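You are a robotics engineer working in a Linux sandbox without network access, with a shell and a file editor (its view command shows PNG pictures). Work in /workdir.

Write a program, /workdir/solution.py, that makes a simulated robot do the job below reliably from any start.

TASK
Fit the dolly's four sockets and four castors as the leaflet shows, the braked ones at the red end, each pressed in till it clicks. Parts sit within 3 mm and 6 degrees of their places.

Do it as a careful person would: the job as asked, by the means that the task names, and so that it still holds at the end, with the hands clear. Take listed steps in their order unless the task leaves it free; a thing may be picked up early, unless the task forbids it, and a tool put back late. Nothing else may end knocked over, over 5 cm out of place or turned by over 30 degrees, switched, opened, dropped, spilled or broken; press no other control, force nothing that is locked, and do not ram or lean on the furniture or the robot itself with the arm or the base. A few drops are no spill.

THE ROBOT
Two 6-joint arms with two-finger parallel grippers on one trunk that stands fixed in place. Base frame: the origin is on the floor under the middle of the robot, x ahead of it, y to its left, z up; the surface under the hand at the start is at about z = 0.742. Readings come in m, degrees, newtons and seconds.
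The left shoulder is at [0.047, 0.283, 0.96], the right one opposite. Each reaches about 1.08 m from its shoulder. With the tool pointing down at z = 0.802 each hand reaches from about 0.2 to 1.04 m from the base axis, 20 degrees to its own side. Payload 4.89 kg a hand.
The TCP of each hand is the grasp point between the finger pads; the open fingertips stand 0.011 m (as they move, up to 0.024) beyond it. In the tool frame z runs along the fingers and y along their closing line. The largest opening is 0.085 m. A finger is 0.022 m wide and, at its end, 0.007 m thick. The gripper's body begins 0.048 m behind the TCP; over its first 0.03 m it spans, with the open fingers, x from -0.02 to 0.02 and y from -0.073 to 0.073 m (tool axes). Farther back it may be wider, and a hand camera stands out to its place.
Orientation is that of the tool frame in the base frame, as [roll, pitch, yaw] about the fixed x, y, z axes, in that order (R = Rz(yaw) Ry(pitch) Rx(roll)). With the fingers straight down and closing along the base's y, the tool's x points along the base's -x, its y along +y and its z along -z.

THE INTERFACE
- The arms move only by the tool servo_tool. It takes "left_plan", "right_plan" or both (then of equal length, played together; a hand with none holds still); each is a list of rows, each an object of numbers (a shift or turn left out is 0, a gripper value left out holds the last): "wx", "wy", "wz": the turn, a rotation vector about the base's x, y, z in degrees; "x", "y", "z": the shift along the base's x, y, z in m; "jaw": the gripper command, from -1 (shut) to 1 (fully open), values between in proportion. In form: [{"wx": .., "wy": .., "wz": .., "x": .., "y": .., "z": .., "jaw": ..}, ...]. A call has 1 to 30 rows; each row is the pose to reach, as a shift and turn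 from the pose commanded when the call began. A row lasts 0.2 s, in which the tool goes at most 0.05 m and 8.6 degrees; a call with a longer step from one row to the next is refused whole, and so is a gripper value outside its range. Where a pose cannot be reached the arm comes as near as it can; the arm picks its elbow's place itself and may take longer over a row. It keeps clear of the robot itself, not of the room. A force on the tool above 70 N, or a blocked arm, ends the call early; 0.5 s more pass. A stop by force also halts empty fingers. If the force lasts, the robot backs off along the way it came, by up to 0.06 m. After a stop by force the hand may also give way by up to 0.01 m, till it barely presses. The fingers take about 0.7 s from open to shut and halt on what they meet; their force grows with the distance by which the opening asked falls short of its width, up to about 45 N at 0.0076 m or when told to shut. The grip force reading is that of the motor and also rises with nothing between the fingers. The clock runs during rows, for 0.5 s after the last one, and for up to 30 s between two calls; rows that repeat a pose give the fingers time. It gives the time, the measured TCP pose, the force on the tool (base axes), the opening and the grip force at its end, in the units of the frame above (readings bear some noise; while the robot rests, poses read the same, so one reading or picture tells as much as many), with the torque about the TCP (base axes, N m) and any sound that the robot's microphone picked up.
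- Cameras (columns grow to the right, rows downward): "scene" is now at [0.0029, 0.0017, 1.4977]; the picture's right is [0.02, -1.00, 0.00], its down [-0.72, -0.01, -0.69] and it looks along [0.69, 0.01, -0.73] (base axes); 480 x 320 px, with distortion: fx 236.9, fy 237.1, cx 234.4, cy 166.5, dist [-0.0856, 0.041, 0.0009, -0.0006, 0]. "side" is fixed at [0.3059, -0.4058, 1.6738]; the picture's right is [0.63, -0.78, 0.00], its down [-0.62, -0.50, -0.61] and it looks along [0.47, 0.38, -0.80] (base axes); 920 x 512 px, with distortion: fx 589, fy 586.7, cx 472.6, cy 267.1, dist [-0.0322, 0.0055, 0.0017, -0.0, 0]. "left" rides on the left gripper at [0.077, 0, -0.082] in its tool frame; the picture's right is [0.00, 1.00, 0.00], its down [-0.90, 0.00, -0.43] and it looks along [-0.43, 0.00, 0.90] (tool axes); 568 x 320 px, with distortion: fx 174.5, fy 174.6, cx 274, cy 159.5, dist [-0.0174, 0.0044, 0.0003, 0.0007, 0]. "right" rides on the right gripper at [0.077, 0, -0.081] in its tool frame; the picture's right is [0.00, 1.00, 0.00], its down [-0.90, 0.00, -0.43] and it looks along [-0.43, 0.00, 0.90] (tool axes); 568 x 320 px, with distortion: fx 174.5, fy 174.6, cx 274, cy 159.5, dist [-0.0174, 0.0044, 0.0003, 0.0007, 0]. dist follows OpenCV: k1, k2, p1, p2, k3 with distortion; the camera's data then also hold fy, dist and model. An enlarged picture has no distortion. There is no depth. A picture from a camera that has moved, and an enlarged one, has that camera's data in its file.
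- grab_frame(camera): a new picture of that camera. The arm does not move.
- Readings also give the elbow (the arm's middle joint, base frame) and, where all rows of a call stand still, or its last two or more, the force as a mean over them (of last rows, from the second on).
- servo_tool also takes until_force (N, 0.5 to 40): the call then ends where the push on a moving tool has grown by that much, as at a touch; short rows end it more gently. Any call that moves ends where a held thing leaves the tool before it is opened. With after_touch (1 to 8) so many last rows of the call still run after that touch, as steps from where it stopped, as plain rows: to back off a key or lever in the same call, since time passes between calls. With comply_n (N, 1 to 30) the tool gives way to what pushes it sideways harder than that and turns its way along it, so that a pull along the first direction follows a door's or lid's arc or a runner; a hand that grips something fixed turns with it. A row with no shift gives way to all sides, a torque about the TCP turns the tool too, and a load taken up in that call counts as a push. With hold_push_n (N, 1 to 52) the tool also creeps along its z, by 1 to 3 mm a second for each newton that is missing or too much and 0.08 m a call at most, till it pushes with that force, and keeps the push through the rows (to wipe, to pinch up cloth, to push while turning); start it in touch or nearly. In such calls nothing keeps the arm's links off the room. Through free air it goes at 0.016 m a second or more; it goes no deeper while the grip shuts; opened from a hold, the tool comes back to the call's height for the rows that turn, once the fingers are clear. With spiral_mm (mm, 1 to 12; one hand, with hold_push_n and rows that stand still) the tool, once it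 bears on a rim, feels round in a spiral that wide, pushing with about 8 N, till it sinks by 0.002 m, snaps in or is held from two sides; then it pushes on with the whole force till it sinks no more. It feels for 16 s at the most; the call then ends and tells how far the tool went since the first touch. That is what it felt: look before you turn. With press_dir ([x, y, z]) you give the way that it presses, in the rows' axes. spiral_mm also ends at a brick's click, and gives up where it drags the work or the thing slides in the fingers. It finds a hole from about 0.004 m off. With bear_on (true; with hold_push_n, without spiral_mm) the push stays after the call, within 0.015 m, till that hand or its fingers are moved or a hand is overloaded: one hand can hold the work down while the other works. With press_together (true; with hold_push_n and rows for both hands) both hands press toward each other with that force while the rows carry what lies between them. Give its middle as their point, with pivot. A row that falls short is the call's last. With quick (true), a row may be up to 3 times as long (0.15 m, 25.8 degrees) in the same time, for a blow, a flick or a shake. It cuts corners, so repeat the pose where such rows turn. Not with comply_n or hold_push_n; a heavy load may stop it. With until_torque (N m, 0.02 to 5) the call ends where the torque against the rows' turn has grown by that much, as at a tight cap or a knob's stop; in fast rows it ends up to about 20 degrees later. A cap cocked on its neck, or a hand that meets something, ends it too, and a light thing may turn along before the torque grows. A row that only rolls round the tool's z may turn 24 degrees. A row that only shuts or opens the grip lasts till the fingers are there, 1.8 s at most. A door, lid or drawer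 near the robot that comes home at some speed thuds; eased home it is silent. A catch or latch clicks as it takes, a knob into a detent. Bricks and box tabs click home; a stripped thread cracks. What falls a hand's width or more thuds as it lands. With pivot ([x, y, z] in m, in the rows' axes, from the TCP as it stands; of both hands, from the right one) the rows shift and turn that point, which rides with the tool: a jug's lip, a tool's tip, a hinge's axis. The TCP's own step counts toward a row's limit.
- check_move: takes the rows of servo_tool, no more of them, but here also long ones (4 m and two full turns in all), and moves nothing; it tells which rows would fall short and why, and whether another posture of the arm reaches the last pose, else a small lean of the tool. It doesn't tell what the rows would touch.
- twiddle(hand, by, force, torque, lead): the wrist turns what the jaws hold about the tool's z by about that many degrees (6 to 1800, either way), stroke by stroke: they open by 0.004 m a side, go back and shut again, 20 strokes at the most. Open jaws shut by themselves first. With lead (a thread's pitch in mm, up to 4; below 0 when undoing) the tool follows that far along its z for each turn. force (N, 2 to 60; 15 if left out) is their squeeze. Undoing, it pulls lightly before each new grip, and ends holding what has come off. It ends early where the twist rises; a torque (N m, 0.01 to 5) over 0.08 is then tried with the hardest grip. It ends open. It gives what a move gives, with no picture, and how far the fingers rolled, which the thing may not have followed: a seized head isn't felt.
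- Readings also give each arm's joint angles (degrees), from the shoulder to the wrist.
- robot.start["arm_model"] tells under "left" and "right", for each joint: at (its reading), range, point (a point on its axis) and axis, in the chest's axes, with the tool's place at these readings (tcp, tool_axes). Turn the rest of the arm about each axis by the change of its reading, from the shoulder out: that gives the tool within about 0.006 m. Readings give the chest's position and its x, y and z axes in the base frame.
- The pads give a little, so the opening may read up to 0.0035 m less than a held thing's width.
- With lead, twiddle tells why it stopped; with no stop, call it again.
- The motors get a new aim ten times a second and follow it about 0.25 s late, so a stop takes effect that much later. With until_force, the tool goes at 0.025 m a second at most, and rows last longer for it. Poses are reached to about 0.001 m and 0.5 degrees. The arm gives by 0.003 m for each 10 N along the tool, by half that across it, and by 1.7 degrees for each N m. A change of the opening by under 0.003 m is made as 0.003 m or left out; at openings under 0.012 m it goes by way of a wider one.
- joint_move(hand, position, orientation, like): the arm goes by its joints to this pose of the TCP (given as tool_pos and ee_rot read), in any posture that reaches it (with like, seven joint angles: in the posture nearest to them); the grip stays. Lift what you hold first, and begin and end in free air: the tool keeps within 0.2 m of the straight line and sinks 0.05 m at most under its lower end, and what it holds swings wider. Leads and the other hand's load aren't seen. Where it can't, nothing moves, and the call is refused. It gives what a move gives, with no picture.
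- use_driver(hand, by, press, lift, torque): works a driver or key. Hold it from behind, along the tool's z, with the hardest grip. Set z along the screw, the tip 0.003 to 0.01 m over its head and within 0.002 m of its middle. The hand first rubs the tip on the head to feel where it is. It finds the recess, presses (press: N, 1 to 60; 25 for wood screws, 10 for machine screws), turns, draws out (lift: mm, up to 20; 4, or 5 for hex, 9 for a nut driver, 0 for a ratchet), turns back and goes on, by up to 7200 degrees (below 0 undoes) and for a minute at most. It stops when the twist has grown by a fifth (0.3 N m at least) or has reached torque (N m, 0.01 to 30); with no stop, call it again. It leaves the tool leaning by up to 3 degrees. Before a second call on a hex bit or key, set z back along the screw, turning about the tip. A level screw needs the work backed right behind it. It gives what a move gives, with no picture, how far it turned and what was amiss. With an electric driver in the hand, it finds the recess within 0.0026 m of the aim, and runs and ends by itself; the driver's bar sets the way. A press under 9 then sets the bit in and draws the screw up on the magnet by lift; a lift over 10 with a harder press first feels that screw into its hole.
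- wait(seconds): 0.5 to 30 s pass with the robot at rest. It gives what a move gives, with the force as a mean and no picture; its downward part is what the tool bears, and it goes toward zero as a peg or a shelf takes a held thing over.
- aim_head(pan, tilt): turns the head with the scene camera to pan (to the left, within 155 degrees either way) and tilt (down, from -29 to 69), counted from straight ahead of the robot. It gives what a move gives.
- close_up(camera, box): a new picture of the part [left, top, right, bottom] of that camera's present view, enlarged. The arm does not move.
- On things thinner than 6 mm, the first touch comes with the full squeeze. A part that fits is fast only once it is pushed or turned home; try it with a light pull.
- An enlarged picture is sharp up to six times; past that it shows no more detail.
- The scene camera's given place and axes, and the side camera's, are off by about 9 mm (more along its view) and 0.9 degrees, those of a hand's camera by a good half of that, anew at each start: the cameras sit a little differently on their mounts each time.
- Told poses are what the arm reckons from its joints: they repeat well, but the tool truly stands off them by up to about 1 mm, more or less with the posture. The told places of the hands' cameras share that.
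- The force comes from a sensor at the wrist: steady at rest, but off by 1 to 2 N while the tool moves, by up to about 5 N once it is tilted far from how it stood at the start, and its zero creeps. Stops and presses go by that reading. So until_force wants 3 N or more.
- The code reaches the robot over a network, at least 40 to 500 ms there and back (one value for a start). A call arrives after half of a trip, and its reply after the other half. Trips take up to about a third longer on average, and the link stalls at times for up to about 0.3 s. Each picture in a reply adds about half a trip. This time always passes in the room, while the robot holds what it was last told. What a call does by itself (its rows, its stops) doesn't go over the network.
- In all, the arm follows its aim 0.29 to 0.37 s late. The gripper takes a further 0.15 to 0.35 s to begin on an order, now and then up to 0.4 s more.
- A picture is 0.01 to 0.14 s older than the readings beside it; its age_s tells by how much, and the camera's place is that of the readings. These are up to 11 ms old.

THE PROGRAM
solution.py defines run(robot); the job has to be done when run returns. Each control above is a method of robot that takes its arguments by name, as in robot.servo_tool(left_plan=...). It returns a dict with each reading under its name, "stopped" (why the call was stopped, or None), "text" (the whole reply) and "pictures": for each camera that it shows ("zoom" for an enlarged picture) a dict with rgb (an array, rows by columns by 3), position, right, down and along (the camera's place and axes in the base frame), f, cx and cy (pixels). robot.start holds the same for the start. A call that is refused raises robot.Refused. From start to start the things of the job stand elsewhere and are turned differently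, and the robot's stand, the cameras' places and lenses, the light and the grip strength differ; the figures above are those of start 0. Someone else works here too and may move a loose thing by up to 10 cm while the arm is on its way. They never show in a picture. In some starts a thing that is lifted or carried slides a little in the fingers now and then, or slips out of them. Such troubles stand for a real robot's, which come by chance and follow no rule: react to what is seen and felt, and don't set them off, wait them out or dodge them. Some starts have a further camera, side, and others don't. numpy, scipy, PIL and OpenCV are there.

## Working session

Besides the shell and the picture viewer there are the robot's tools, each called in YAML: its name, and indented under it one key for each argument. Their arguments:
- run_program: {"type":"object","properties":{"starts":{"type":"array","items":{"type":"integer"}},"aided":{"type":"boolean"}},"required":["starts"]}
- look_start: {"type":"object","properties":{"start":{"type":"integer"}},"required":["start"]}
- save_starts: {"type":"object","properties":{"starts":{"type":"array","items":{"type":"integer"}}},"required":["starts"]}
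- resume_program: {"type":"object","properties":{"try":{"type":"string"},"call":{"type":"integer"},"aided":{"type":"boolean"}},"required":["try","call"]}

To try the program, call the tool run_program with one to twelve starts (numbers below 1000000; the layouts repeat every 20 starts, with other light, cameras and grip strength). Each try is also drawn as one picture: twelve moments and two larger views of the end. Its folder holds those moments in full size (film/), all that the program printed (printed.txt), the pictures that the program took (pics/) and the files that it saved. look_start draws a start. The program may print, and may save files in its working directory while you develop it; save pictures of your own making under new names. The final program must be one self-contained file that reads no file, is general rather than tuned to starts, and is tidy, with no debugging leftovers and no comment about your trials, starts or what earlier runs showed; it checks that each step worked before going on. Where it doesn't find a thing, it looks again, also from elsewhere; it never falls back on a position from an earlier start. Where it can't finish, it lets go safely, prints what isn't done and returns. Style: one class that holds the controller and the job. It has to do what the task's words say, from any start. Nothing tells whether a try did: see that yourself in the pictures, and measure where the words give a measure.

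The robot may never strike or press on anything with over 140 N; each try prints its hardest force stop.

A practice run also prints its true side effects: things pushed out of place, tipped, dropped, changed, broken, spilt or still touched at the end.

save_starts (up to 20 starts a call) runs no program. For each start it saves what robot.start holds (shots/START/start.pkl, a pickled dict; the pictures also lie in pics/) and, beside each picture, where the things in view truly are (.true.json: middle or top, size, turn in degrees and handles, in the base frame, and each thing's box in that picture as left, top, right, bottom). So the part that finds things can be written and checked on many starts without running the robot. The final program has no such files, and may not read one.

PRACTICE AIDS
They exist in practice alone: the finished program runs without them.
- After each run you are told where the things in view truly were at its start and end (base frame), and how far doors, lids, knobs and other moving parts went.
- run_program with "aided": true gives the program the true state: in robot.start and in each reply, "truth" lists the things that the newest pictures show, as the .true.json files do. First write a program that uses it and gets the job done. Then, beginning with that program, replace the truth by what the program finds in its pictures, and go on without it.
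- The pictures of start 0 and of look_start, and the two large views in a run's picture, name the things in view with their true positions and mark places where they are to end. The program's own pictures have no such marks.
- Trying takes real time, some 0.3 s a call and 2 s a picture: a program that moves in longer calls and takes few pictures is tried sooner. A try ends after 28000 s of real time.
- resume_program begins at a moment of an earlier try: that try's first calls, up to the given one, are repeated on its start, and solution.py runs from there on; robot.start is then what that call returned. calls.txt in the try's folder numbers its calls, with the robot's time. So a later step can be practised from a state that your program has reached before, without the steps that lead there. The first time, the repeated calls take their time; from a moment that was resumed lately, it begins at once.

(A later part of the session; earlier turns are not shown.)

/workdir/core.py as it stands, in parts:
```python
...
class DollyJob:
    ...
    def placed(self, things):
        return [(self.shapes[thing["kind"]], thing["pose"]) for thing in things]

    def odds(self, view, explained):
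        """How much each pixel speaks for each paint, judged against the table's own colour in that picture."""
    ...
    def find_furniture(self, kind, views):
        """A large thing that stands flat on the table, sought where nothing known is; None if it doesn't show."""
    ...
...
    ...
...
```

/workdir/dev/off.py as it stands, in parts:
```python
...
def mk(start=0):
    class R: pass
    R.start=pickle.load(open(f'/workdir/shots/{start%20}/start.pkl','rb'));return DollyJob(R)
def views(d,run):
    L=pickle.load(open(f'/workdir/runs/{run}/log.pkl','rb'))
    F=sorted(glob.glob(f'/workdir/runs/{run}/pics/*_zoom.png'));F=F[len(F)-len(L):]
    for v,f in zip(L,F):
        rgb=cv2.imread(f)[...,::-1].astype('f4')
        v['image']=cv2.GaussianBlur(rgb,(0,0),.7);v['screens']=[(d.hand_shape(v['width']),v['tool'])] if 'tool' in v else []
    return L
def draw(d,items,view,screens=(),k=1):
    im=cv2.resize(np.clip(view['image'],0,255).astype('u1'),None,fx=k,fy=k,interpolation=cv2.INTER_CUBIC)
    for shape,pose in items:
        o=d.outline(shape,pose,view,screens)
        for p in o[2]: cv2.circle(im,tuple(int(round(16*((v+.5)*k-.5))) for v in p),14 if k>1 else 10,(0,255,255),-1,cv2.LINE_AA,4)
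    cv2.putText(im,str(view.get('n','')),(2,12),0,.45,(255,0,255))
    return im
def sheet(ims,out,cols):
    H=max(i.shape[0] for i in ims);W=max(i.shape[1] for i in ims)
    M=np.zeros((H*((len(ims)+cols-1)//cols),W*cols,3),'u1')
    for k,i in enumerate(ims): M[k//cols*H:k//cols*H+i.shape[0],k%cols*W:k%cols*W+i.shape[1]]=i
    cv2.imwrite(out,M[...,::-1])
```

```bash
        maps = []
        for radius in self.RADII:
            step = max(int((radius + aside) / self.CELL / 5), 1)
            coarse = cv2.dilate(heights, np.ones((step, step), np.uint8))[::step, ::step]
            span = (1.04 * radius + aside) / self.CELL / step
            out = np.hypot(*np.mgrid[-int(span):int(span) + 1, -int(span):int(span) + 1]) / span
            lowest = np.max([cv2.dilate(coarse, np.uint8(out <= outer)) + (1.04 * radius + above) * np.sqrt(1 - inner ** 2)
                             for inner, outer in ((0, 0.55), (0.55, 0.85), (0.85, 1))], 0)
            maps.append((lowest, self.CELL * step))
        return maps

    def headroom(self, relief, centres, radii):
        """How far the lowest of some balls stays over the relief."""
        sizes = np.searchsorted(self.RADII, radii - 1e-6)
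        least = np.inf
        for size in np.unique(sizes):
            lowest, cell = relief[size]
            chosen = centres[..., sizes == size, :]
            cells = np.clip((chosen[..., :2] - self.AREA[0]) / cell + 0.5, 0, np.array(lowest.shape) - 1).astype(int)
            least = np.minimum(least, (chosen[..., 2] - lowest[cells[..., 0], cells[..., 1]]).min(-1))
        return least

    def clearance(self, hand, poses, width, relief, load=()):
        """How far arm, hand and load stay over the relief at each tool pose; below zero where it is out of reach."""
        result = np.full(poses.shape[:-2], -1.0)
        able = self.reachable(hand, poses)
        poses = poses[able]
        if len(poses):
            _, elbow, wrist = self.arm_frames(hand, self.joints(hand, poses))
            across = -0.134 * self.SIDE[hand]
            arm = np.concatenate([self.carry(wrist, [(0, 0, 0), (0, across / 2, 0), (0, across, 0), (0.1, across, 0)]),
                                  elbow[:, None] + np.linspace(0, 0.8, 4)[:, None] * (wrist[:, :3, 3] - elbow)[:, None]], 1)
            centres, radii = self.hand_balls(width)
            centres, radii = np.array([*centres, *load]), np.append(radii, np.zeros(len(load)))
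            result[able] = np.minimum(self.headroom(relief, self.carry(poses, centres), radii),
                                      self.headroom(relief, arm, np.full(arm.shape[1], self.RADII[-1])))
        return result

    def load(self, hand):
        """Points of what a hand holds, in its tool frame."""
        if not self.held or self.held["hand"] != hand:
            return ()
        return self.carry(np.linalg.inv(self.held["grasp"]), self.shapes[self.held["kind"]]["corners"][::3])

    def route(self, hand, end, width):
        """A free way for the tool to a pose: up a little, across, and down."""
        heights, load = self.heights(), self.load(hand)
        tight, wide = self.relief(heights, 0, 0), self.relief(heights, 0.015, 0.015)

        def climbs(pose):
            inward = self.unit((self.arm_root(hand) - pose[:3, 3]) * [1, 1, 0])
            ways = [pose[None]] + [self.line(pose, self.pose(pos=rise * (self.UP + back * inward)) @ pose)
                                   for rise in (0.03, 0.07, 0.12, 0.2, 0.3) for back in (0, 0.8)]
            floor = min(self.clearance(hand, pose[None], width, tight, load)[0], 0)
            return [way for way in ways if self.clearance(hand, way, width, tight, load).min() >= floor
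                    and self.clearance(hand, way[-1:], width, wide, load)[0] > 0]

        ends = climbs(end)
        pairs = [(first, last) for first in climbs(self.tool(hand)) for last in ends]
        for first, last in sorted(pairs, key=lambda pair: pair[0][-1, 2, 3] + pair[1][-1, 2, 3]):
            across = self.swing(hand, first[-1], last[-1])
            if self.clearance(hand, across, width, wide, load).min() > 0:
                return np.concatenate([first, across, last[-2::-1]] + [[end]] * (len(last) > 1))
        raise RuntimeError(f"there is no free way for the {hand} hand")

    def cross(self, hand, end, opening=None):
        stopped = self.follow(hand, self.route(hand, end, max(self.width(hand), opening or 0)), opening)
        if stopped or self.apart(self.tool(hand), end)[0] > 0.01:
            raise RuntimeError(f"the {hand} hand did not arrive ({stopped})")

    def rest(self, hand):
        pose = self.pose(self.DOWN, [0.43, 0.57 * self.SIDE[hand], 1.08])
        if self.apart(self.tool(hand), pose)[0] > 0.03:
            self.cross(hand, pose)

    def travel(self, hand, end, opening=None):
        """Takes a hand through free air to a pose, after the other hand has made way."""
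        self.rest("left" if hand == "right" else "right")
        self.cross(hand, end, opening)

    def slide(self, hand, end, until_force=None):
        """Moves the tool straight to a pose, by touch if a force is given. Tells whether it was stopped."""
        if until_force:
            return bool(self.follow(hand, self.line(self.tool(hand), end, 0.004), until_force=until_force))
        return bool(self.follow(hand, self.line(self.tool(hand), end, 0.02)))

EOF
cat > dev/p50_look.py <<'EOF'
    # ------------------------------------------------------------------ looking over the table

    def middle(self, thing):
        return self.carry(thing["pose"], [self.shapes[thing["kind"]]["middle"]])[0]

    def home(self, kind, hole):
        """The pose of a part that is fitted at a hole of the board."""
        return self.board["pose"] @ self.pose(pos=self.HOLES[hole] + (kind != "socket") * self.FLANGE * self.UP)

    def hole_of(self, thing):
        """The hole in which a part stands, if any."""
        for hole in range(len(self.HOLES)):
            offset = (thing["pose"] - self.home(thing["kind"], hole))[:3, 3]
            if np.hypot(*offset[:2]) < 0.005 and offset[2] < 0.018 and self.angle(thing["pose"][:3, 2], self.UP) < 12:
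                return hole
        return None

    def loose(self, kind):
        return [thing for thing in self.things if thing["kind"] == kind and not thing.get("fitted")]

    def move_board(self, pose):
        """Takes over a new pose for the board and for what is fitted to it."""
        self.board["pose"] = pose
        for (kind, hole), thing in self.fitted.items():
            thing["pose"] = self.home(kind, hole)

    def vantages(self, hand, point, count):
        """Tool poses for looking at a point from well differing sides."""
        heights = np.maximum(self.heights(), self.TABLE + 0.075)
        rots = self.about(2, np.arange(0, 360, 30))[:, None] @ self.about(1, np.array([25, 10, -10, -30, -45])) @ self.DOWN
        poses = np.concatenate([self.vantage(hand, point, rots.reshape(-1, 3, 3), distance, below)
                                for below in (0, -22) for distance in (0.22, 0.27, 0.34)])
        poses = poses[self.reachable(hand, poses, 4) & (self.clearance(hand, poses, self.OPEN, self.relief(heights, 0.02, 0.02)) > 0)]
        eyes = (poses @ self.seat[hand])[:, :3, 3]
        sights = self.unit(eyes - point)
        rays = point + np.linspace(0.05, 0.2, 12)[:, None] * sights[:, None]
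        hidden = self.headroom(self.relief(self.heights(), 0.005, 0), rays, np.zeros(12)) < 0
        cost = 8 * np.linalg.norm(eyes - point, axis=1) + 2 * hidden + (self.angle(sights, self.UP) / 58) ** 4
        angles, now, chosen = self.joints(hand, poses), self.joints(hand, self.tool(hand)), []
        while len(chosen) < min(count, len(poses)):
            best = np.argmin(cost + np.nan_to_num(np.abs(angles - now).max(1)) / 300)
            chosen.append(poses[best])
            cost, now = cost + 3 * np.exp(-(self.angle(sights, sights[best]) / 42) ** 2), angles[best]
        return chosen

    def look(self, hand, pose, point, radius):
        self.travel(hand, pose, self.OPEN)
        return self.close_up(hand, point, radius)

    def overview(self, variant):
        """Views of the whole worktop from above; each variant looks from other places."""
        views = []
        for hand, side in self.SIDE.items():
            for y in (0.52, 0.28, 0.04):
                point = np.array([0.72 - 0.1 * (variant % 3), side * (y - 0.07 * (variant % 2)), self.TABLE])
                pose = self.vantage(hand, point, self.about(2, 90 * side) @ self.DOWN, 0.46, -12)
                views.append(self.look(hand, pose, [0.76, *point[1:]], 0.24))
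        return views

    def calibrate(self, hand):
        """Finds how a hand's camera sits on its mount from looks at one block of the board."""
        relief = self.relief(self.heights(), 0.02, 0.02)
        looks = ((0, 0, 0.2, -25), (0, -30, 0.2, 0), (90, 0, 0.2, 15), (90, 25, 0.2, -10), (-90, -20, 0.22, -20), (-90, 20, 0.2, 10))
        choices = []
        for block in self.carry(self.board["pose"], self.HOLES):
            poses = np.array([self.vantage(hand, block, self.about(2, yaw) @ self.about(1, tilt) @ self.DOWN, distance, below)
                              for yaw, tilt, distance, below in looks])
            poses = poses[self.clearance(hand, poses, self.OPEN, relief) > 0]
            choices.append((len(poses) - np.linalg.norm(block[:2] - [0.65, 0.1 * self.SIDE[hand]]), block, poses))
        _, block, poses = max(choices, key=lambda choice: choice[0])
        views = [self.look(hand, pose, block, 0.055) for pose in poses]
        pose, edges = self.fit(self.shapes["board"], self.board["pose"], views, [0.01, 0.01, 3e-4, 0.01, 0.01, 3],
                               (3, 3, 3, 2, 1.2, 0.8, 0.6), search=16, calibrate=True)
        if edges < 0.5:
            self.mount[hand] = np.eye(4)
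            raise RuntimeError("the board does not show where it was expected")
        self.move_board(pose)
        self.calibrated.add(hand)

    def settle(self, thing, views, reaches):
        """Corrects a large thing's pose a little. Tells whether the views bear it out."""
        pose, edges = self.fit(self.shapes[thing["kind"]], thing["pose"], views, [0.003, 0.003, 1e-5, 0.01, 0.01, 0.5], reaches,
                               self.placed(self.others(thing)))
        if edges > 0.4:
            thing["pose"] = pose
            self.move_board(self.board["pose"])
        return edges > 0.4

    def examine(self, point, kinds, hand=None):
        """Looks closely at a place and notes the part that lies there."""
        hand = hand or ("left" if point[1] > 0 else "right")
        views = [self.look(hand, pose, point, 0.07) for pose in self.vantages(hand, point, 3)]
        spots = self.spots(views, point - 0.045, point + 0.045, 0.003) if views else []
        thing = self.find_part(kinds, min(spots, key=lambda spot: np.linalg.norm(spot - point)), views) if len(spots) else None
        if thing:
            self.things.append(thing)
            for holder in self.things:
                if holder["kind"] in ("rack", "pegs") and np.linalg.norm(self.middle(holder) - point) < 0.16:
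                    self.settle(holder, views, (3, 2, 1, 0.7))
        return thing

    def missing(self):
        return [kind for kind, count in self.PARTS.items() if sum(thing["kind"] == kind for thing in self.things) < count]

    def survey(self, variant):
        """Finds the board, the holders, the leaflet and every loose part afresh."""
        views = self.overview(variant)
        before, self.things = self.things, []
        for kind in ("leaflet", "board", "rack", "pegs"):
            thing = self.find_furniture(kind, views)
            if thing is None and kind in ("leaflet", "board"):
                self.things = before
                raise RuntimeError(f"the {kind} was not found")
            self.things += [thing] if thing else []
        self.board = self.things[1]
        self.things += self.fitted.values()
        self.move_board(self.board["pose"])
        for hand in sorted(self.SIDE.keys() - self.calibrated, reverse=True):
            self.calibrate(hand)
        for thing in self.things:
            if thing["kind"] not in self.PARTS:
                self.settle(thing, views, (8, 5, 3, 3))
        visited = []
        while self.missing() and len(visited) < 16:
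            spots = [spot for spot in self.spots(views, *self.WORKTOP, 0.004)
                     if all(np.linalg.norm((spot - place)[:2]) > 0.02 for place in visited)]
            if not spots:
                break
            here = min(self.SIDE, key=lambda hand: self.tool(hand)[2, 3])
            visited.append(next((spot for spot in spots if spot[1] * self.SIDE[here] > 0 and spot[2] >= 0), spots[0]))
            self.examine(visited[-1], self.missing())

EOF
cat > dev/p60_plan.py <<'EOF'
    # ------------------------------------------------------------------ choosing grasps

    def grip_lines(self, kind):
        """Where a part can be pinched: middle (mm), closing axis, width (mm), and depths behind the fingertips (mm) with their costs."""
        x, y, z = np.eye(3)
        if kind == "socket":
            return [((0, 0, 4), y, 28, {7: 0, 11: 0.4, 3.5: 2}), ((0, 0, -15), y, 17.8, {9: 1, 5: 1.5}),
                    ((0, 0, -8), z, 32, {9: 2, 4: 3})]
        return ([((8, 0, 28), y, 28, {20: 0, 12: 0.5, 5: 2})]
                + [(1000 * self.AXLE, self.about(1, turn) @ x, 50, {12: 0.3 + abs(turn) / 40, 6.5: 0.6 + abs(turn) / 40})
                   for turn in range(-45, 46, 15)]
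                + [((0, 0, -9), self.about(2, turn) @ x, 10, {8: 5, 4: 6}) for turn in range(0, 180, 30)])

    def grasp_table(self, kind):
        """Tool poses in a part's frame at which the hand itself stays clear of it, each with those alike by symmetry."""
        shape, rows = self.shapes[kind], []
        spins = self.pose(self.about(2, np.arange(0, 360, 15 if kind == "socket" else 360)))
        for middle, axis, width, depths in self.grip_lines(kind):
            width = width / 1000
            start = self.frame(axis, self.unit(np.cross(axis, [0, 1e-6, 1] if axis[2] == 0 else [0, 1, 0])))
            rots = start @ self.about(1, np.arange(0, 360, 15))
            if kind != "socket" or axis[2]:
                rots = rots[:1] if kind == "socket" else rots
                rots = np.concatenate([rots, rots @ self.about(2, 180)])
            for depth, cost in depths.items():
                poses = self.backed(self.pose(rots, np.array(middle) / 1000), self.fingertips(width) - depth / 1000)
                free = np.ones(len(poses), bool)
                for spare, back in ((0.0005, 0), (0.003, 0.012), (0.003, 0.025), (0.003, 0.04)):
                    centres, radii = self.hand_balls(width + 2 * spare)
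                    gaps = self.distance(shape, self.carry(self.backed(poses, back), centres)) - radii
                    free &= np.all(gaps > np.where(radii > 0.01, 0.002, 0), 1)
                rows += [(spins @ pose, width, cost) for pose in poses[free]]
        poses, widths, costs = map(np.array, zip(*rows))
        firm = (kind != "socket") & (widths == 0.028) & (poses[:, 0, 2, 2] < -0.8)
        return {"poses": poses, "width": widths, "cost": costs, "firm": firm}

    def effort(self, hand, poses):
        """How awkward tool poses are for an arm; infinite where it can't get there and away again."""
        tilt = self.angle(-poses[..., :3, 2], self.UP)
        able = (tilt < 62) & self.reachable(hand, poses, 2) & self.reachable(hand, self.raised(poses, 0.055), 1)
        return np.where(able, (tilt / 42) ** 2 + 0.6 * ~self.reachable(hand, poses, 12), np.inf)

    def access(self, kind, places, reliefs):
        """For each place of a part, hand and grasp: the cost of gripping it there, the tool's pose and the opening."""
        table = self.grasps[kind]
        tools = places[:, None, None] @ table["poses"]
        costs = np.full((len(self.SIDE),) + tools.shape[:3], np.inf)
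        openings = np.zeros(costs.shape)
        for number, hand in enumerate(self.SIDE):
            for width in np.unique(table["width"]):
                index = np.array(np.nonzero((tools[..., 2, 2] < -0.45) & (table["width"] == width)[:, None]))
                effort = self.effort(hand, tools[tuple(index)])
                index, effort = index[:, effort < np.inf], effort[effort < np.inf]
                for relief, (_, spare, extra) in zip(reliefs[::-1], self.FITS[::-1]):
                    for opening, back in ((width, 0), *((width + 2 * spare, back) for back in (0, 0.015, 0.04, 0.07))):
                        free = self.clearance(hand, self.backed(tools[tuple(index)], back), opening, relief) > 0
                        index, effort = index[:, free], effort[free]
                    costs[number][tuple(index)], openings[number][tuple(index)] = effort + extra, width + 2 * spare
        best = costs.argmin(3)[..., None]
        tools = np.take_along_axis(tools[None], best[..., None, None], 3)[:, :, :, 0]
        return [values.swapaxes(0, 1) for values in (costs.min(3), tools, np.take_along_axis(openings, best, 3)[..., 0])]

    def free_holes(self, thing):
        """The holes that are ready to take a part of this kind and hold no other."""
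        castor = thing["kind"] != "socket"
        taken = [self.hole_of(other) for other in self.others(thing)
                 if other["kind"] in self.PARTS and (other["kind"] != "socket") == castor]
        return [hole for hole in range(len(self.HOLES)) if hole not in taken and (not castor or ("socket", hole) in self.fitted)]

    def resting_places(self, kind, heights):
        """Poses in which a part can be laid down on bare parts of the table."""
        cells = np.moveaxis(np.indices(heights.shape), 0, -1) * self.CELL + self.AREA[0]
        bare = (heights < self.TABLE + 0.002) & np.all((cells > self.WORKTOP[0]) & (cells < self.WORKTOP[1]), -1)
        room = np.minimum(cv2.distanceTransform(np.uint8(bare), cv2.DIST_L2, 5) * self.CELL, 0.11)
        yaws = self.about(2, np.arange(0, 360, 30))
        if kind == "socket":
            rots = np.concatenate([yaws[:1], yaws @ self.about(1, 78)])
        else:
            rots = np.concatenate([yaws @ self.about(0, side) for side in (-90, 90)])
        shape, places = self.shapes[kind], []
        for anchor in ((0.55, 0), (0.62, 0.25), (0.62, -0.25)):
            spot = cells.reshape(-1, 2)[np.argmax(room - 0.15 * np.linalg.norm(cells - anchor, axis=-1))]
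            places.append(self.pose(rots, np.c_[spot - (rots @ shape["middle"])[:, :2],
                                                self.TABLE - (shape["corners"] @ rots[:, 2].T).min(0)]))
        return np.concatenate(places)

    def plan(self, thing, detours, aside=False):
        """The first move on the cheapest way of a part to a home, with or without setting it down in between.

        With aside, the move only takes it to a bare place on the table."""
        kind, table, heights = thing["kind"], self.grasps[thing["kind"]], self.heights(thing)
        reliefs = [self.relief(heights, margin, 0.001 + margin / 5) for margin, _, _ in self.FITS]
        holes = [] if aside else [hole for hole in self.free_holes(thing) if hole in self.HOMES[kind]]
        places, homes = [self.raised(self.home(kind, hole), self.LET_GO[kind]) for hole in holes], len(holes)
        extra = [-1.5 * (hole == self.hole_of(thing)) for hole in holes]
        if detours:
            for hole in self.free_holes(thing) if kind != "socket" and not aside else []:
                for yaw in range(-165, 166, 30):
                    places.append(self.home(kind, hole) @ self.pose(self.about(2, yaw)))
                    holes.append(hole)
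                    extra.append(self.REGRASP + abs(yaw) / 400 + 1.5 * (hole not in self.HOMES[kind]))
            for place in self.resting_places(kind, heights):
                places.append(place)
                holes.append(None)
                extra.append(self.REGRASP + 1)
        costs, tools, openings = self.access(kind, np.array([thing["pose"]] + places), reliefs)
        taking, giving = costs + table["cost"], costs[1:] + np.reshape(extra, (-1, 1, 1))
        giving[:homes] += (kind != "socket") * ~table["firm"] * (self.REGRASP + 4)
        onward = np.where((np.arange(len(places)) < homes) | aside, 0, np.inf)
        for _ in range(3 if detours and not aside else 0):
            onward[homes:] = (taking[1 + homes:] + (giving + onward[:, None, None]).min(0)).min((1, 2))
        total = taking[0] + giving + onward[:, None, None]
        if not np.isfinite(total).any():
            return {"cost": np.inf}
        place, hand, grasp = np.unravel_index(total.argmin(), total.shape)
        return {"cost": total.min(), "thing": thing, "hand": list(self.SIDE)[hand], "number": grasp,
                "grasp": np.linalg.solve(thing["pose"], tools[0, hand, grasp]), "opening": openings[0, hand, grasp],
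                "place": places[place], "place grasp": np.linalg.solve(places[place], tools[1 + place, hand, grasp]),
                "release": openings[1 + place, hand, grasp], "hole": holes[place], "last": place < homes}

    def next_move(self, kind):
        """The best move for any part of a kind; where none can be gripped, one that clears a neighbour away."""
        parts = self.loose(kind)
        neighbours = [other for name in self.PARTS for other in self.loose(name)
                      if any(0 < np.linalg.norm(self.middle(other) - self.middle(part)) < 0.13 for part in parts)]
        for things, detours, aside, limit in ((parts, False, False, 5), (parts, True, False, np.inf),
                                              (parts, True, True, np.inf), (neighbours, True, True, np.inf)):
            move = min((self.plan(thing, detours, aside) for thing in things), key=lambda move: move["cost"], default=None)
            if move and move["cost"] < limit:
                return move
        raise RuntimeError(f"no {kind} part can be gripped")

EOF
cat > dev/p70_job.py <<'EOF'
    # ------------------------------------------------------------------ handling the parts

    def confirm(self, hand, thing, spread):
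        """Looks whether a part still is where it was, and corrects its pose a little."""
        view = self.close_up(hand, self.middle(thing), 0.06)
        pose, edges = self.fit(self.shapes[thing["kind"]], thing["pose"], [view], spread, screens=self.placed(self.others(thing)))
        if edges < 0.38:
            raise RuntimeError(f"a {thing['kind']} part is no longer where it was")
        thing["pose"] = pose

    def take(self, move):
        """Grips a part where it lies."""
        hand, thing, table = move["hand"], move["thing"], self.grasps[move["thing"]["kind"]]
        self.travel(hand, self.backed(thing["pose"] @ move["grasp"], 0.07), move["opening"])
        self.confirm(hand, thing, [0.0007, 0.0007, 0.0003, 0.5, 0.5, 1])
        grip = thing["pose"] @ move["grasp"]
        self.slide(hand, self.backed(grip, 0.045))
        if self.slide(hand, grip, 7) and self.apart(self.tool(hand), grip)[0] > 0.003:
            self.slide(hand, self.backed(self.tool(hand), 0.05))
            table["cost"][move["number"]] += 1.5
            raise RuntimeError("the fingers met something on the way to a part")
        self.grip(hand, 0)
        if abs(self.width(hand) - table["width"][move["number"]]) > 0.004:
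            self.release(hand, move["opening"])
            table["cost"][move["number"]] += 1.5
            raise RuntimeError("the fingers did not close on the part as they should")
        offset = np.linalg.solve(grip, self.tool(hand))[:3, 3] * [1, 0, 1]
        self.things = self.others(thing)
        self.held = {"hand": hand, "kind": thing["kind"], "grasp": move["place grasp"] @ self.pose(pos=offset), "width": self.width(hand)}

    def release(self, hand, opening):
        self.grip(hand, opening)
        self.held = None
        self.slide(hand, self.backed(self.tool(hand), 0.06))

    def held_pose(self):
        return self.tool(self.held["hand"]) @ np.linalg.inv(self.held["grasp"])

    def check_hold(self):
        if self.width(self.held["hand"]) < min(self.held["width"] / 2, 0.008):
            self.held = None
            raise RuntimeError("the part has slipped out of the fingers")

    def measure_hold(self, view, screens):
        """Finds how the part sits in the fingers now."""
        self.check_hold()
        shape, tool, pose = self.shapes[self.held["kind"]], self.tool(self.held["hand"]), self.held_pose()
        best, edges = self.fit(shape, pose, [view], [7e-4, 7e-4, 7e-4, 1, 1.5, 1], screens=screens, axes=tool[:3, :3])
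        for drop in (0, 0.005, 0.01):
            for turn in (0, -8, 8):
                start = self.raised(tool @ self.pose(self.about(1, turn)) @ np.linalg.inv(self.held["grasp"]), -drop)
                slid, more = self.fit(shape, start, [view], [0.003, 7e-4, 0.003, 2, 8, 2], screens=screens, axes=tool[:3, :3])
                if more - 0.06 > edges:
                    best, edges = slid, more - 0.06
        self.held["grasp"] = np.linalg.solve(best, tool)
        return edges

    def hover(self, place, hole):
        """Brings the held part over a place, and looks how it sits and where the hole is. Gives the place as seen."""
        hand, kind = self.held["hand"], self.held["kind"]
        on_board = np.linalg.solve(self.board["pose"], place)
        for _ in range(3):
            aim = self.raised(place @ self.held["grasp"], 0.05)
            self.travel(hand, aim)
            view = self.close_up(hand, place[:3, 3] + 0.04 * self.UP, 0.065)
            if self.measure_hold(view, []) < 0.3:
                raise RuntimeError("the part does not show in the fingers as it should")
            if hole is not None:
                view["screens"].append((self.shapes[kind], self.held_pose()))
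                if not self.settle(self.board, [view], (5, 3, 2, 1, 0.7)):
                    raise RuntimeError("the board is no longer where it was")
                place = self.board["pose"] @ on_board
            distance, angle = self.apart(aim, self.raised(place @ self.held["grasp"], 0.05))
            if distance < 0.005 and angle < 4:
                break
        return place

    def lay_down(self, place, opening):
        """Sets the held part on the table. Gives where its middle is."""
        hand, kind = self.held["hand"], self.held["kind"]
        aim = place @ self.held["grasp"]
        self.slide(hand, self.raised(aim, 0.02))
        self.slide(hand, self.raised(aim, -0.0015), 3)
        middle = self.middle({"kind": kind, "pose": self.held_pose()})
        self.release(hand, opening)
        return middle

    def insert(self, place, hole):
        """Lowers the held part into a hole, feeling for it if it meets the rim."""
        hand, kind = self.held["hand"], self.held["kind"]
        for _ in range(3):
            place = self.hover(place, hole)
            aim, shank = place @ self.held["grasp"], self.SHANK[kind] - self.LET_GO[kind]
            self.slide(hand, self.raised(aim, shank + 0.012))
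            self.slide(hand, self.raised(aim, shank + 0.008))
            self.slide(hand, self.raised(aim, 0 if kind == "socket" else -0.006), 5)
            if (self.tool(hand) - aim)[2, 3] > shank - 0.009:
                self.call("servo_tool", **{hand + "_plan": [{}] * 3}, hold_push_n=9, spiral_mm=5, press_dir=[0, 0, -1])
            self.check_hold()
            if self.clicked or (self.tool(hand) - aim)[2, 3] < shank - 0.009:
                return
            self.slide(hand, self.raised(self.tool(hand), 0.03))
        raise RuntimeError("the part does not go into its hole")

    def twist(self, place):
        """Turns the held castor in its socket. Tells whether the hand was free to do that."""
        hand = self.held["hand"]
        aim = place @ self.held["grasp"]
        way = self.swing(hand, self.tool(hand), aim)
        way[:, :3, 3] += place[:3, 3] - (way @ np.linalg.inv(self.held["grasp"]))[:, :3, 3]
        tilts = self.angle((way @ np.linalg.inv(self.held["grasp"]))[:, :3, 2], self.UP)
        if tilts.max() > 6 or self.clearance(hand, way, self.width(hand), self.relief(self.heights(), 0.002, 0)).min() < 0:
            return False
        self.follow(hand, self.raised(way, 0.002))
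        self.slide(hand, self.raised(self.tool(hand), -0.008), 5)
        return True

    def press(self, hand):
        """Pushes straight down, ever harder, till a click is heard, and takes the push off again."""
        start, pushed = self.tool(hand)[2, 3], 0.0
        while not self.clicked and self.force(hand)[2] < 56 and pushed < 0.055:
            step = float(np.clip((60 - self.force(hand)[2]) / 7000, 0.002, 0.008))
            if self.call("servo_tool", **{hand + "_plan": [{"z": -step / 2}, {"z": -step}, {"z": -step}]})["stopped"]:
                return
            pushed += step
        back = float(np.clip(self.tool(hand)[2, 3] - start + pushed, 0, 0.05))
        self.call("servo_tool", **{hand + "_plan": [{"z": back / 2}, {"z": back}, {"z": back}]})

    def press_on(self, thing):
        """Presses a part that stands in its hole with the shut fingertips."""
        kind, hole = thing["kind"], self.hole_of(thing)
        crown = self.FLANGE * self.UP if kind == "socket" else self.AXLE + self.WHEEL * self.UP
        tilts = np.repeat([0, -12, 12, -25, 25, -38, 38], 12)
        rots = self.about(2, np.tile(np.arange(0, 360, 30), 7)) @ self.about(1, tilts) @ self.DOWN
        edges = np.c_[-np.sign(rots[:, 2, 0]) * (tilts != 0) * 0.009, 0 * tilts, np.full(len(tilts), self.fingertips(0))]
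        offsets = -np.einsum("nij,nj->ni", rots, edges)
        offsets[:, :2] += (kind == "socket") * edges[:, :1] * rots[:, :2, 0]
        poses = self.pose(rots, self.carry(self.home(kind, hole), [crown]) + offsets)
        relief = self.relief(self.heights(thing), 0.004, 0.002)
        costs = np.array([2 * self.effort(hand, poses) + np.where(self.clearance(hand, poses, 0, relief) > 0, 0, np.inf)
                          + np.nan_to_num(np.abs(self.joints(hand, poses) - self.joints(hand, self.tool(hand))).max(1)) / 300
                          for hand in self.SIDE])
        if not np.isfinite(costs).any():
            raise RuntimeError("the part is out of reach for pressing")
        number, best = np.unravel_index(costs.argmin(), costs.shape)
        hand, before = list(self.SIDE)[number], thing["pose"]
        self.travel(hand, self.raised(poses[best], 0.055), 0)
        self.confirm(hand, thing, [0.001, 0.001, 0.003, 1, 1, 1])
        aim = self.pose(pos=(thing["pose"] - before)[:3, 3] * [0.5, 0.5, 0]) @ poses[best]
        self.slide(hand, self.raised(aim, 0.022))
        if self.slide(hand, self.raised(aim, -0.004), 5):
            self.press(hand)
        self.slide(hand, self.raised(aim, 0.05))

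    def carry_out(self, move):
        """Takes a part to its next place, and presses it home if that is its last."""
        hand, thing, hole = move["hand"], move["thing"], move["hole"]
        kind, from_hole = thing["kind"], self.hole_of(thing)
        self.clicked = False
        self.take(move)
        if hole is None or hole != from_hole or not self.twist(self.pose(move["place"][:3, :3], self.held_pose()[:3, 3])):
            self.slide(hand, self.raised(self.tool(hand), 0.045))
            self.check_hold()
            if hole is None:
                middle = self.lay_down(self.hover(move["place"], None), move["release"])
                if not self.examine(middle, [kind]):
                    raise RuntimeError("the part is not where it was laid")
                return
            self.insert(move["place"], hole)
        firm = move["last"] and self.grasps[kind]["firm"][move["number"]]
        if firm:
            self.press(hand)
        thing["pose"] = self.pose(move["place"][:3, :3], self.home(kind, hole)[:3, 3] + 0.001 * self.UP)
        self.things.append(thing)
        self.release(hand, move["release"])
        if move["last"] and not self.clicked:
            self.press_on(thing)
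        if self.clicked:
            thing["fitted"] = True
            self.fitted[kind, hole] = thing
        elif move["last"]:
            raise RuntimeError("the part did not click")

    def put_down(self):
        """Lays whatever is held on a bare part of the table."""
        hand, kind = self.held["hand"], self.held["kind"]
        self.slide(hand, self.raised(self.tool(hand), 0.03))
        self.check_hold()
        heights = self.heights()
        places = self.resting_places(kind, heights)
        if kind == "socket":
            places = (places[:, None] @ self.pose(self.about(2, np.arange(0, 360, 15)))).reshape(-1, 4, 4)
        poses, opening = places @ self.held["grasp"], self.width(hand) + 0.016
        sunk = np.maximum(-self.clearance(hand, poses, opening, self.relief(heights, 0.003, 0.002)), 0)
        best = np.argmin(self.effort(hand, poses) + 500 * sunk)
        place = self.raised(places[best], min(sunk[best], 0.02))
        self.travel(hand, self.raised(place @ self.held["grasp"], 0.05))
        self.lay_down(place, opening)

    # ------------------------------------------------------------------ the job

    def undone(self, kind):
        return [hole for hole in self.HOMES[kind] if (kind, hole) not in self.fitted]

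    def assemble(self):
        """The leaflet's steps in their order: the sockets, the braked castors, the plain castors."""
        for kind in self.PARTS:
            for _ in range(6 * self.PARTS[kind]):
                if not self.undone(kind):
                    break
                if not self.loose(kind):
                    raise RuntimeError(f"a {kind} part was not found")
                standing = [thing for thing in self.loose("socket") if self.hole_of(thing) is not None]
                self.carry_out(self.next_move(kind))

    def run(self):
        for attempt in range(self.SETBACKS):
            try:
                if self.held:
                    self.put_down()
                self.survey(attempt)
                self.assemble()
                break
            except (RuntimeError, self.robot.Refused) as setback:
                print(f"Looking again: {setback}.")
        for hand in self.SIDE:
            self.rest(hand)
        for kind in self.PARTS:
            if self.undone(kind):
                print(f"Not done: {len(self.undone(kind))} {kind} part(s) not fitted.")
EOF
cat > dev/zz_run.py <<'EOF'


def run(robot):
    DollyJob(robot).run()
EOF
./build.sh; cat > tmp/t3.py <<'EOF'
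import sys; sys.path.insert(0,'/workdir/dev')
from off import *
KIND={'dolly board':'board','castor holder':'rack','socket holder':'pegs','dolly leaflet':'leaflet','castor socket':'socket','braked castor':'braked','plain castor':'plain'}
rng=np.random.default_rng(1)
for s in map(int,sys.argv[1:]):
    t0=time.time();d=mk(s);print('init',time.time()-t0,{k:g['poses'].shape for k,g in d.grasps.items()})
    V=views(d,glob.glob(f'runs/*_start{s}')[-1][5:]);ALL=V[0]['all'];t0=time.time()
    S=[v for v in V if v['tag']=='survey']
    for k in('leaflet','board','rack','pegs'):
        d.things.append(d.find_furniture(k,S))
    d.board=d.things[1]
    for v in V: d.mount[v['camera']]=v['mount']
    for th in d.things:
        ok=d.settle(th,S,(8,5,3,3));P=th['pose'];k=th['kind'];t=[t for t in ALL if KIND[t['name']]==k]
        print(s,k,ok,P[:2,3],round(np.degrees(np.arctan2(P[1,0],P[0,0])),1),t and (t[0]['centre'][:2],t[0]['yaw']))
    C=np.array([t['centre'] for t in ALL if KIND[t['name']] in d.PARTS])
    sp=d.spots(S,*d.WORKTOP,.004);print([(int(np.argmin(np.linalg.norm(C-p,axis=1))),int(1000*np.linalg.norm(C-p,axis=1).min())) for p in sp],round(time.time()-t0))
    S=[v for v in V if v['tag']=='part']
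    for i in range(0,len(S),3):
        vs=S[i:i+3];t=vs[0]['part'];c=np.array(t['centre']);t0=time.time()
        sp=d.spots(vs,c-.045,c+.045,.003);p=min(sp,key=lambda q:np.linalg.norm(q-c))
        r=d.find_part(list(d.PARTS),p,vs);P=r['pose']
        print(' ',KIND[t['name']],r['kind'],int(1000*np.linalg.norm(p-c)),'tilt',t['tilt'],round(d.angle(P[:3,2],d.UP)),np.round(1000*(d.middle(r)-c),1),round(time.time()-t0,1))
        d.things.append(r)
    pickle.dump(d.things,open(f'tmp/things{s}.pkl','wb'))
EOF
python3 tmp/t3.py 104 116 119 110 | grep -v "socket socket .* tilt 0 0"
```

```text
init 0.34712886810302734 {'socket': (106, 24, 4, 4), 'braked': (384, 1, 4, 4), 'plain': (480, 1, 4, 4)}
104 leaflet True [1.1453 0.0376] -2.3 []
104 board True [ 0.8383 -0.0115] -176.7 ([0.837, -0.012], -177.0)
104 rack True [ 0.8636 -0.2783] -80.5 ([0.862, -0.28], -81.0)
104 pegs True [0.8746 0.233 ] -104.2 ([0.882, 0.232], -104.0)
[(4, 25), (6, 17), (7, 190), (7, 21), (7, 147), (7, 171), (7, 178), (7, 215), (5, 13), (2, 264), (0, 281), (0, 240), (2, 243), (0, 259), (7, 169), (7, 162), (0, 299), (7, 183), (7, 206), (7, 254), (7, 321), (0, 340), (7, 281), (7, 249), (7, 143), (2, 258), (2, 249), (2, 277), (2, 294), (7, 272), (6, 188), (0, 359), (5, 305), (5, 322), (5, 293), (5, 401), (5, 415), (5, 368)] 6
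  braked braked 26 tilt 90 90 [1.2 1.3 1.4] 2.4
  braked braked 22 tilt 90 90 [0.2 0.8 1.6] 1.9
  plain plain 13 tilt 87 87 [2.1 1.4 0.7] 1.9
  plain plain 15 tilt 92 92 [1.3 1.3 1.2] 2.1
init 0.23792552947998047 {'socket': (106, 24, 4, 4), 'braked': (384, 1, 4, 4), 'plain': (480, 1, 4, 4)}
116 leaflet True [ 1.1525 -0.0956] -7.1 []
116 board True [ 0.8042 -0.0557] 21.2 ([0.804, -0.056], 21.0)
116 rack True [ 0.8855 -0.3785] -104.2 ([0.886, -0.38], -104.0)
116 pegs True [0.8253 0.2621] -15.2 ([0.825, 0.264], -105.0)
[(4, 29), (7, 270), (7, 291), (0, 312), (0, 298), (7, 248), (7, 238), (1, 249), (1, 282), (1, 264), (0, 292), (7, 16), (7, 178), (2, 340), (7, 214), (0, 263), (7, 284), (7, 261), (0, 313), (0, 302), (0, 343), (0, 368), (7, 176), (0, 244), (1, 357), (1, 332), (5, 7), (1, 254), (1, 261), (6, 29), (1, 337), (1, 361), (1, 428), (3, 228), (3, 206)] 5
  braked braked 19 tilt 3 3 [0.2 0.5 1.9] 2.0
  braked braked 13 tilt 90 91 [1.2 0.7 1.5] 1.7
  plain plain 17 tilt 0 11 [ 0.3 -2.2  1.8] 1.9
  plain plain 17 tilt 92 92 [-0.9  1.5  1. ] 2.1Traceback (most recent call last):
  File "/workdir/tmp/t3.py", line 21, in <module>
    sp=d.spots(vs,c-.045,c+.045,.003);p=min(sp,key=lambda q:np.linalg.norm(q-c))
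                                        ~~~^^^^^^^^^^^^^^^^^^^^^^^^^^^^^^^^^^^^^
ValueError: min() iterable argument is empty
```

```bash
cd /workdir && cat > tmp/t5.py <<'EOF'
import sys; sys.path.insert(0,'/workdir/dev')
from off import *
ims=[]
for s,i in ((104,1),(116,1),(116,4)):
    d=mk(s);V=views(d,f'014_start{s}');S=[v for v in V if v['tag']=='survey']
    for k in('leaflet','board','rack','pegs'): d.things.append(d.find_furniture(k,S))
    d.board=d.things[1]
    for v in V: d.mount[v['camera']]=v['mount']
    for th in d.things: d.settle(th,S,(8,5,3,3))
    v=S[i];o=d.odds(v,d.things[:1])
    ims+=[draw(d,d.placed(d.things),v),np.uint8(np.clip(128+127*o[...,[2,1,3]],0,255))]
sheet(ims,'tmp/a.png',2)
EOF
rm -f tmp/a.png; python3 tmp/t5.py
```

```text
(no output)
```

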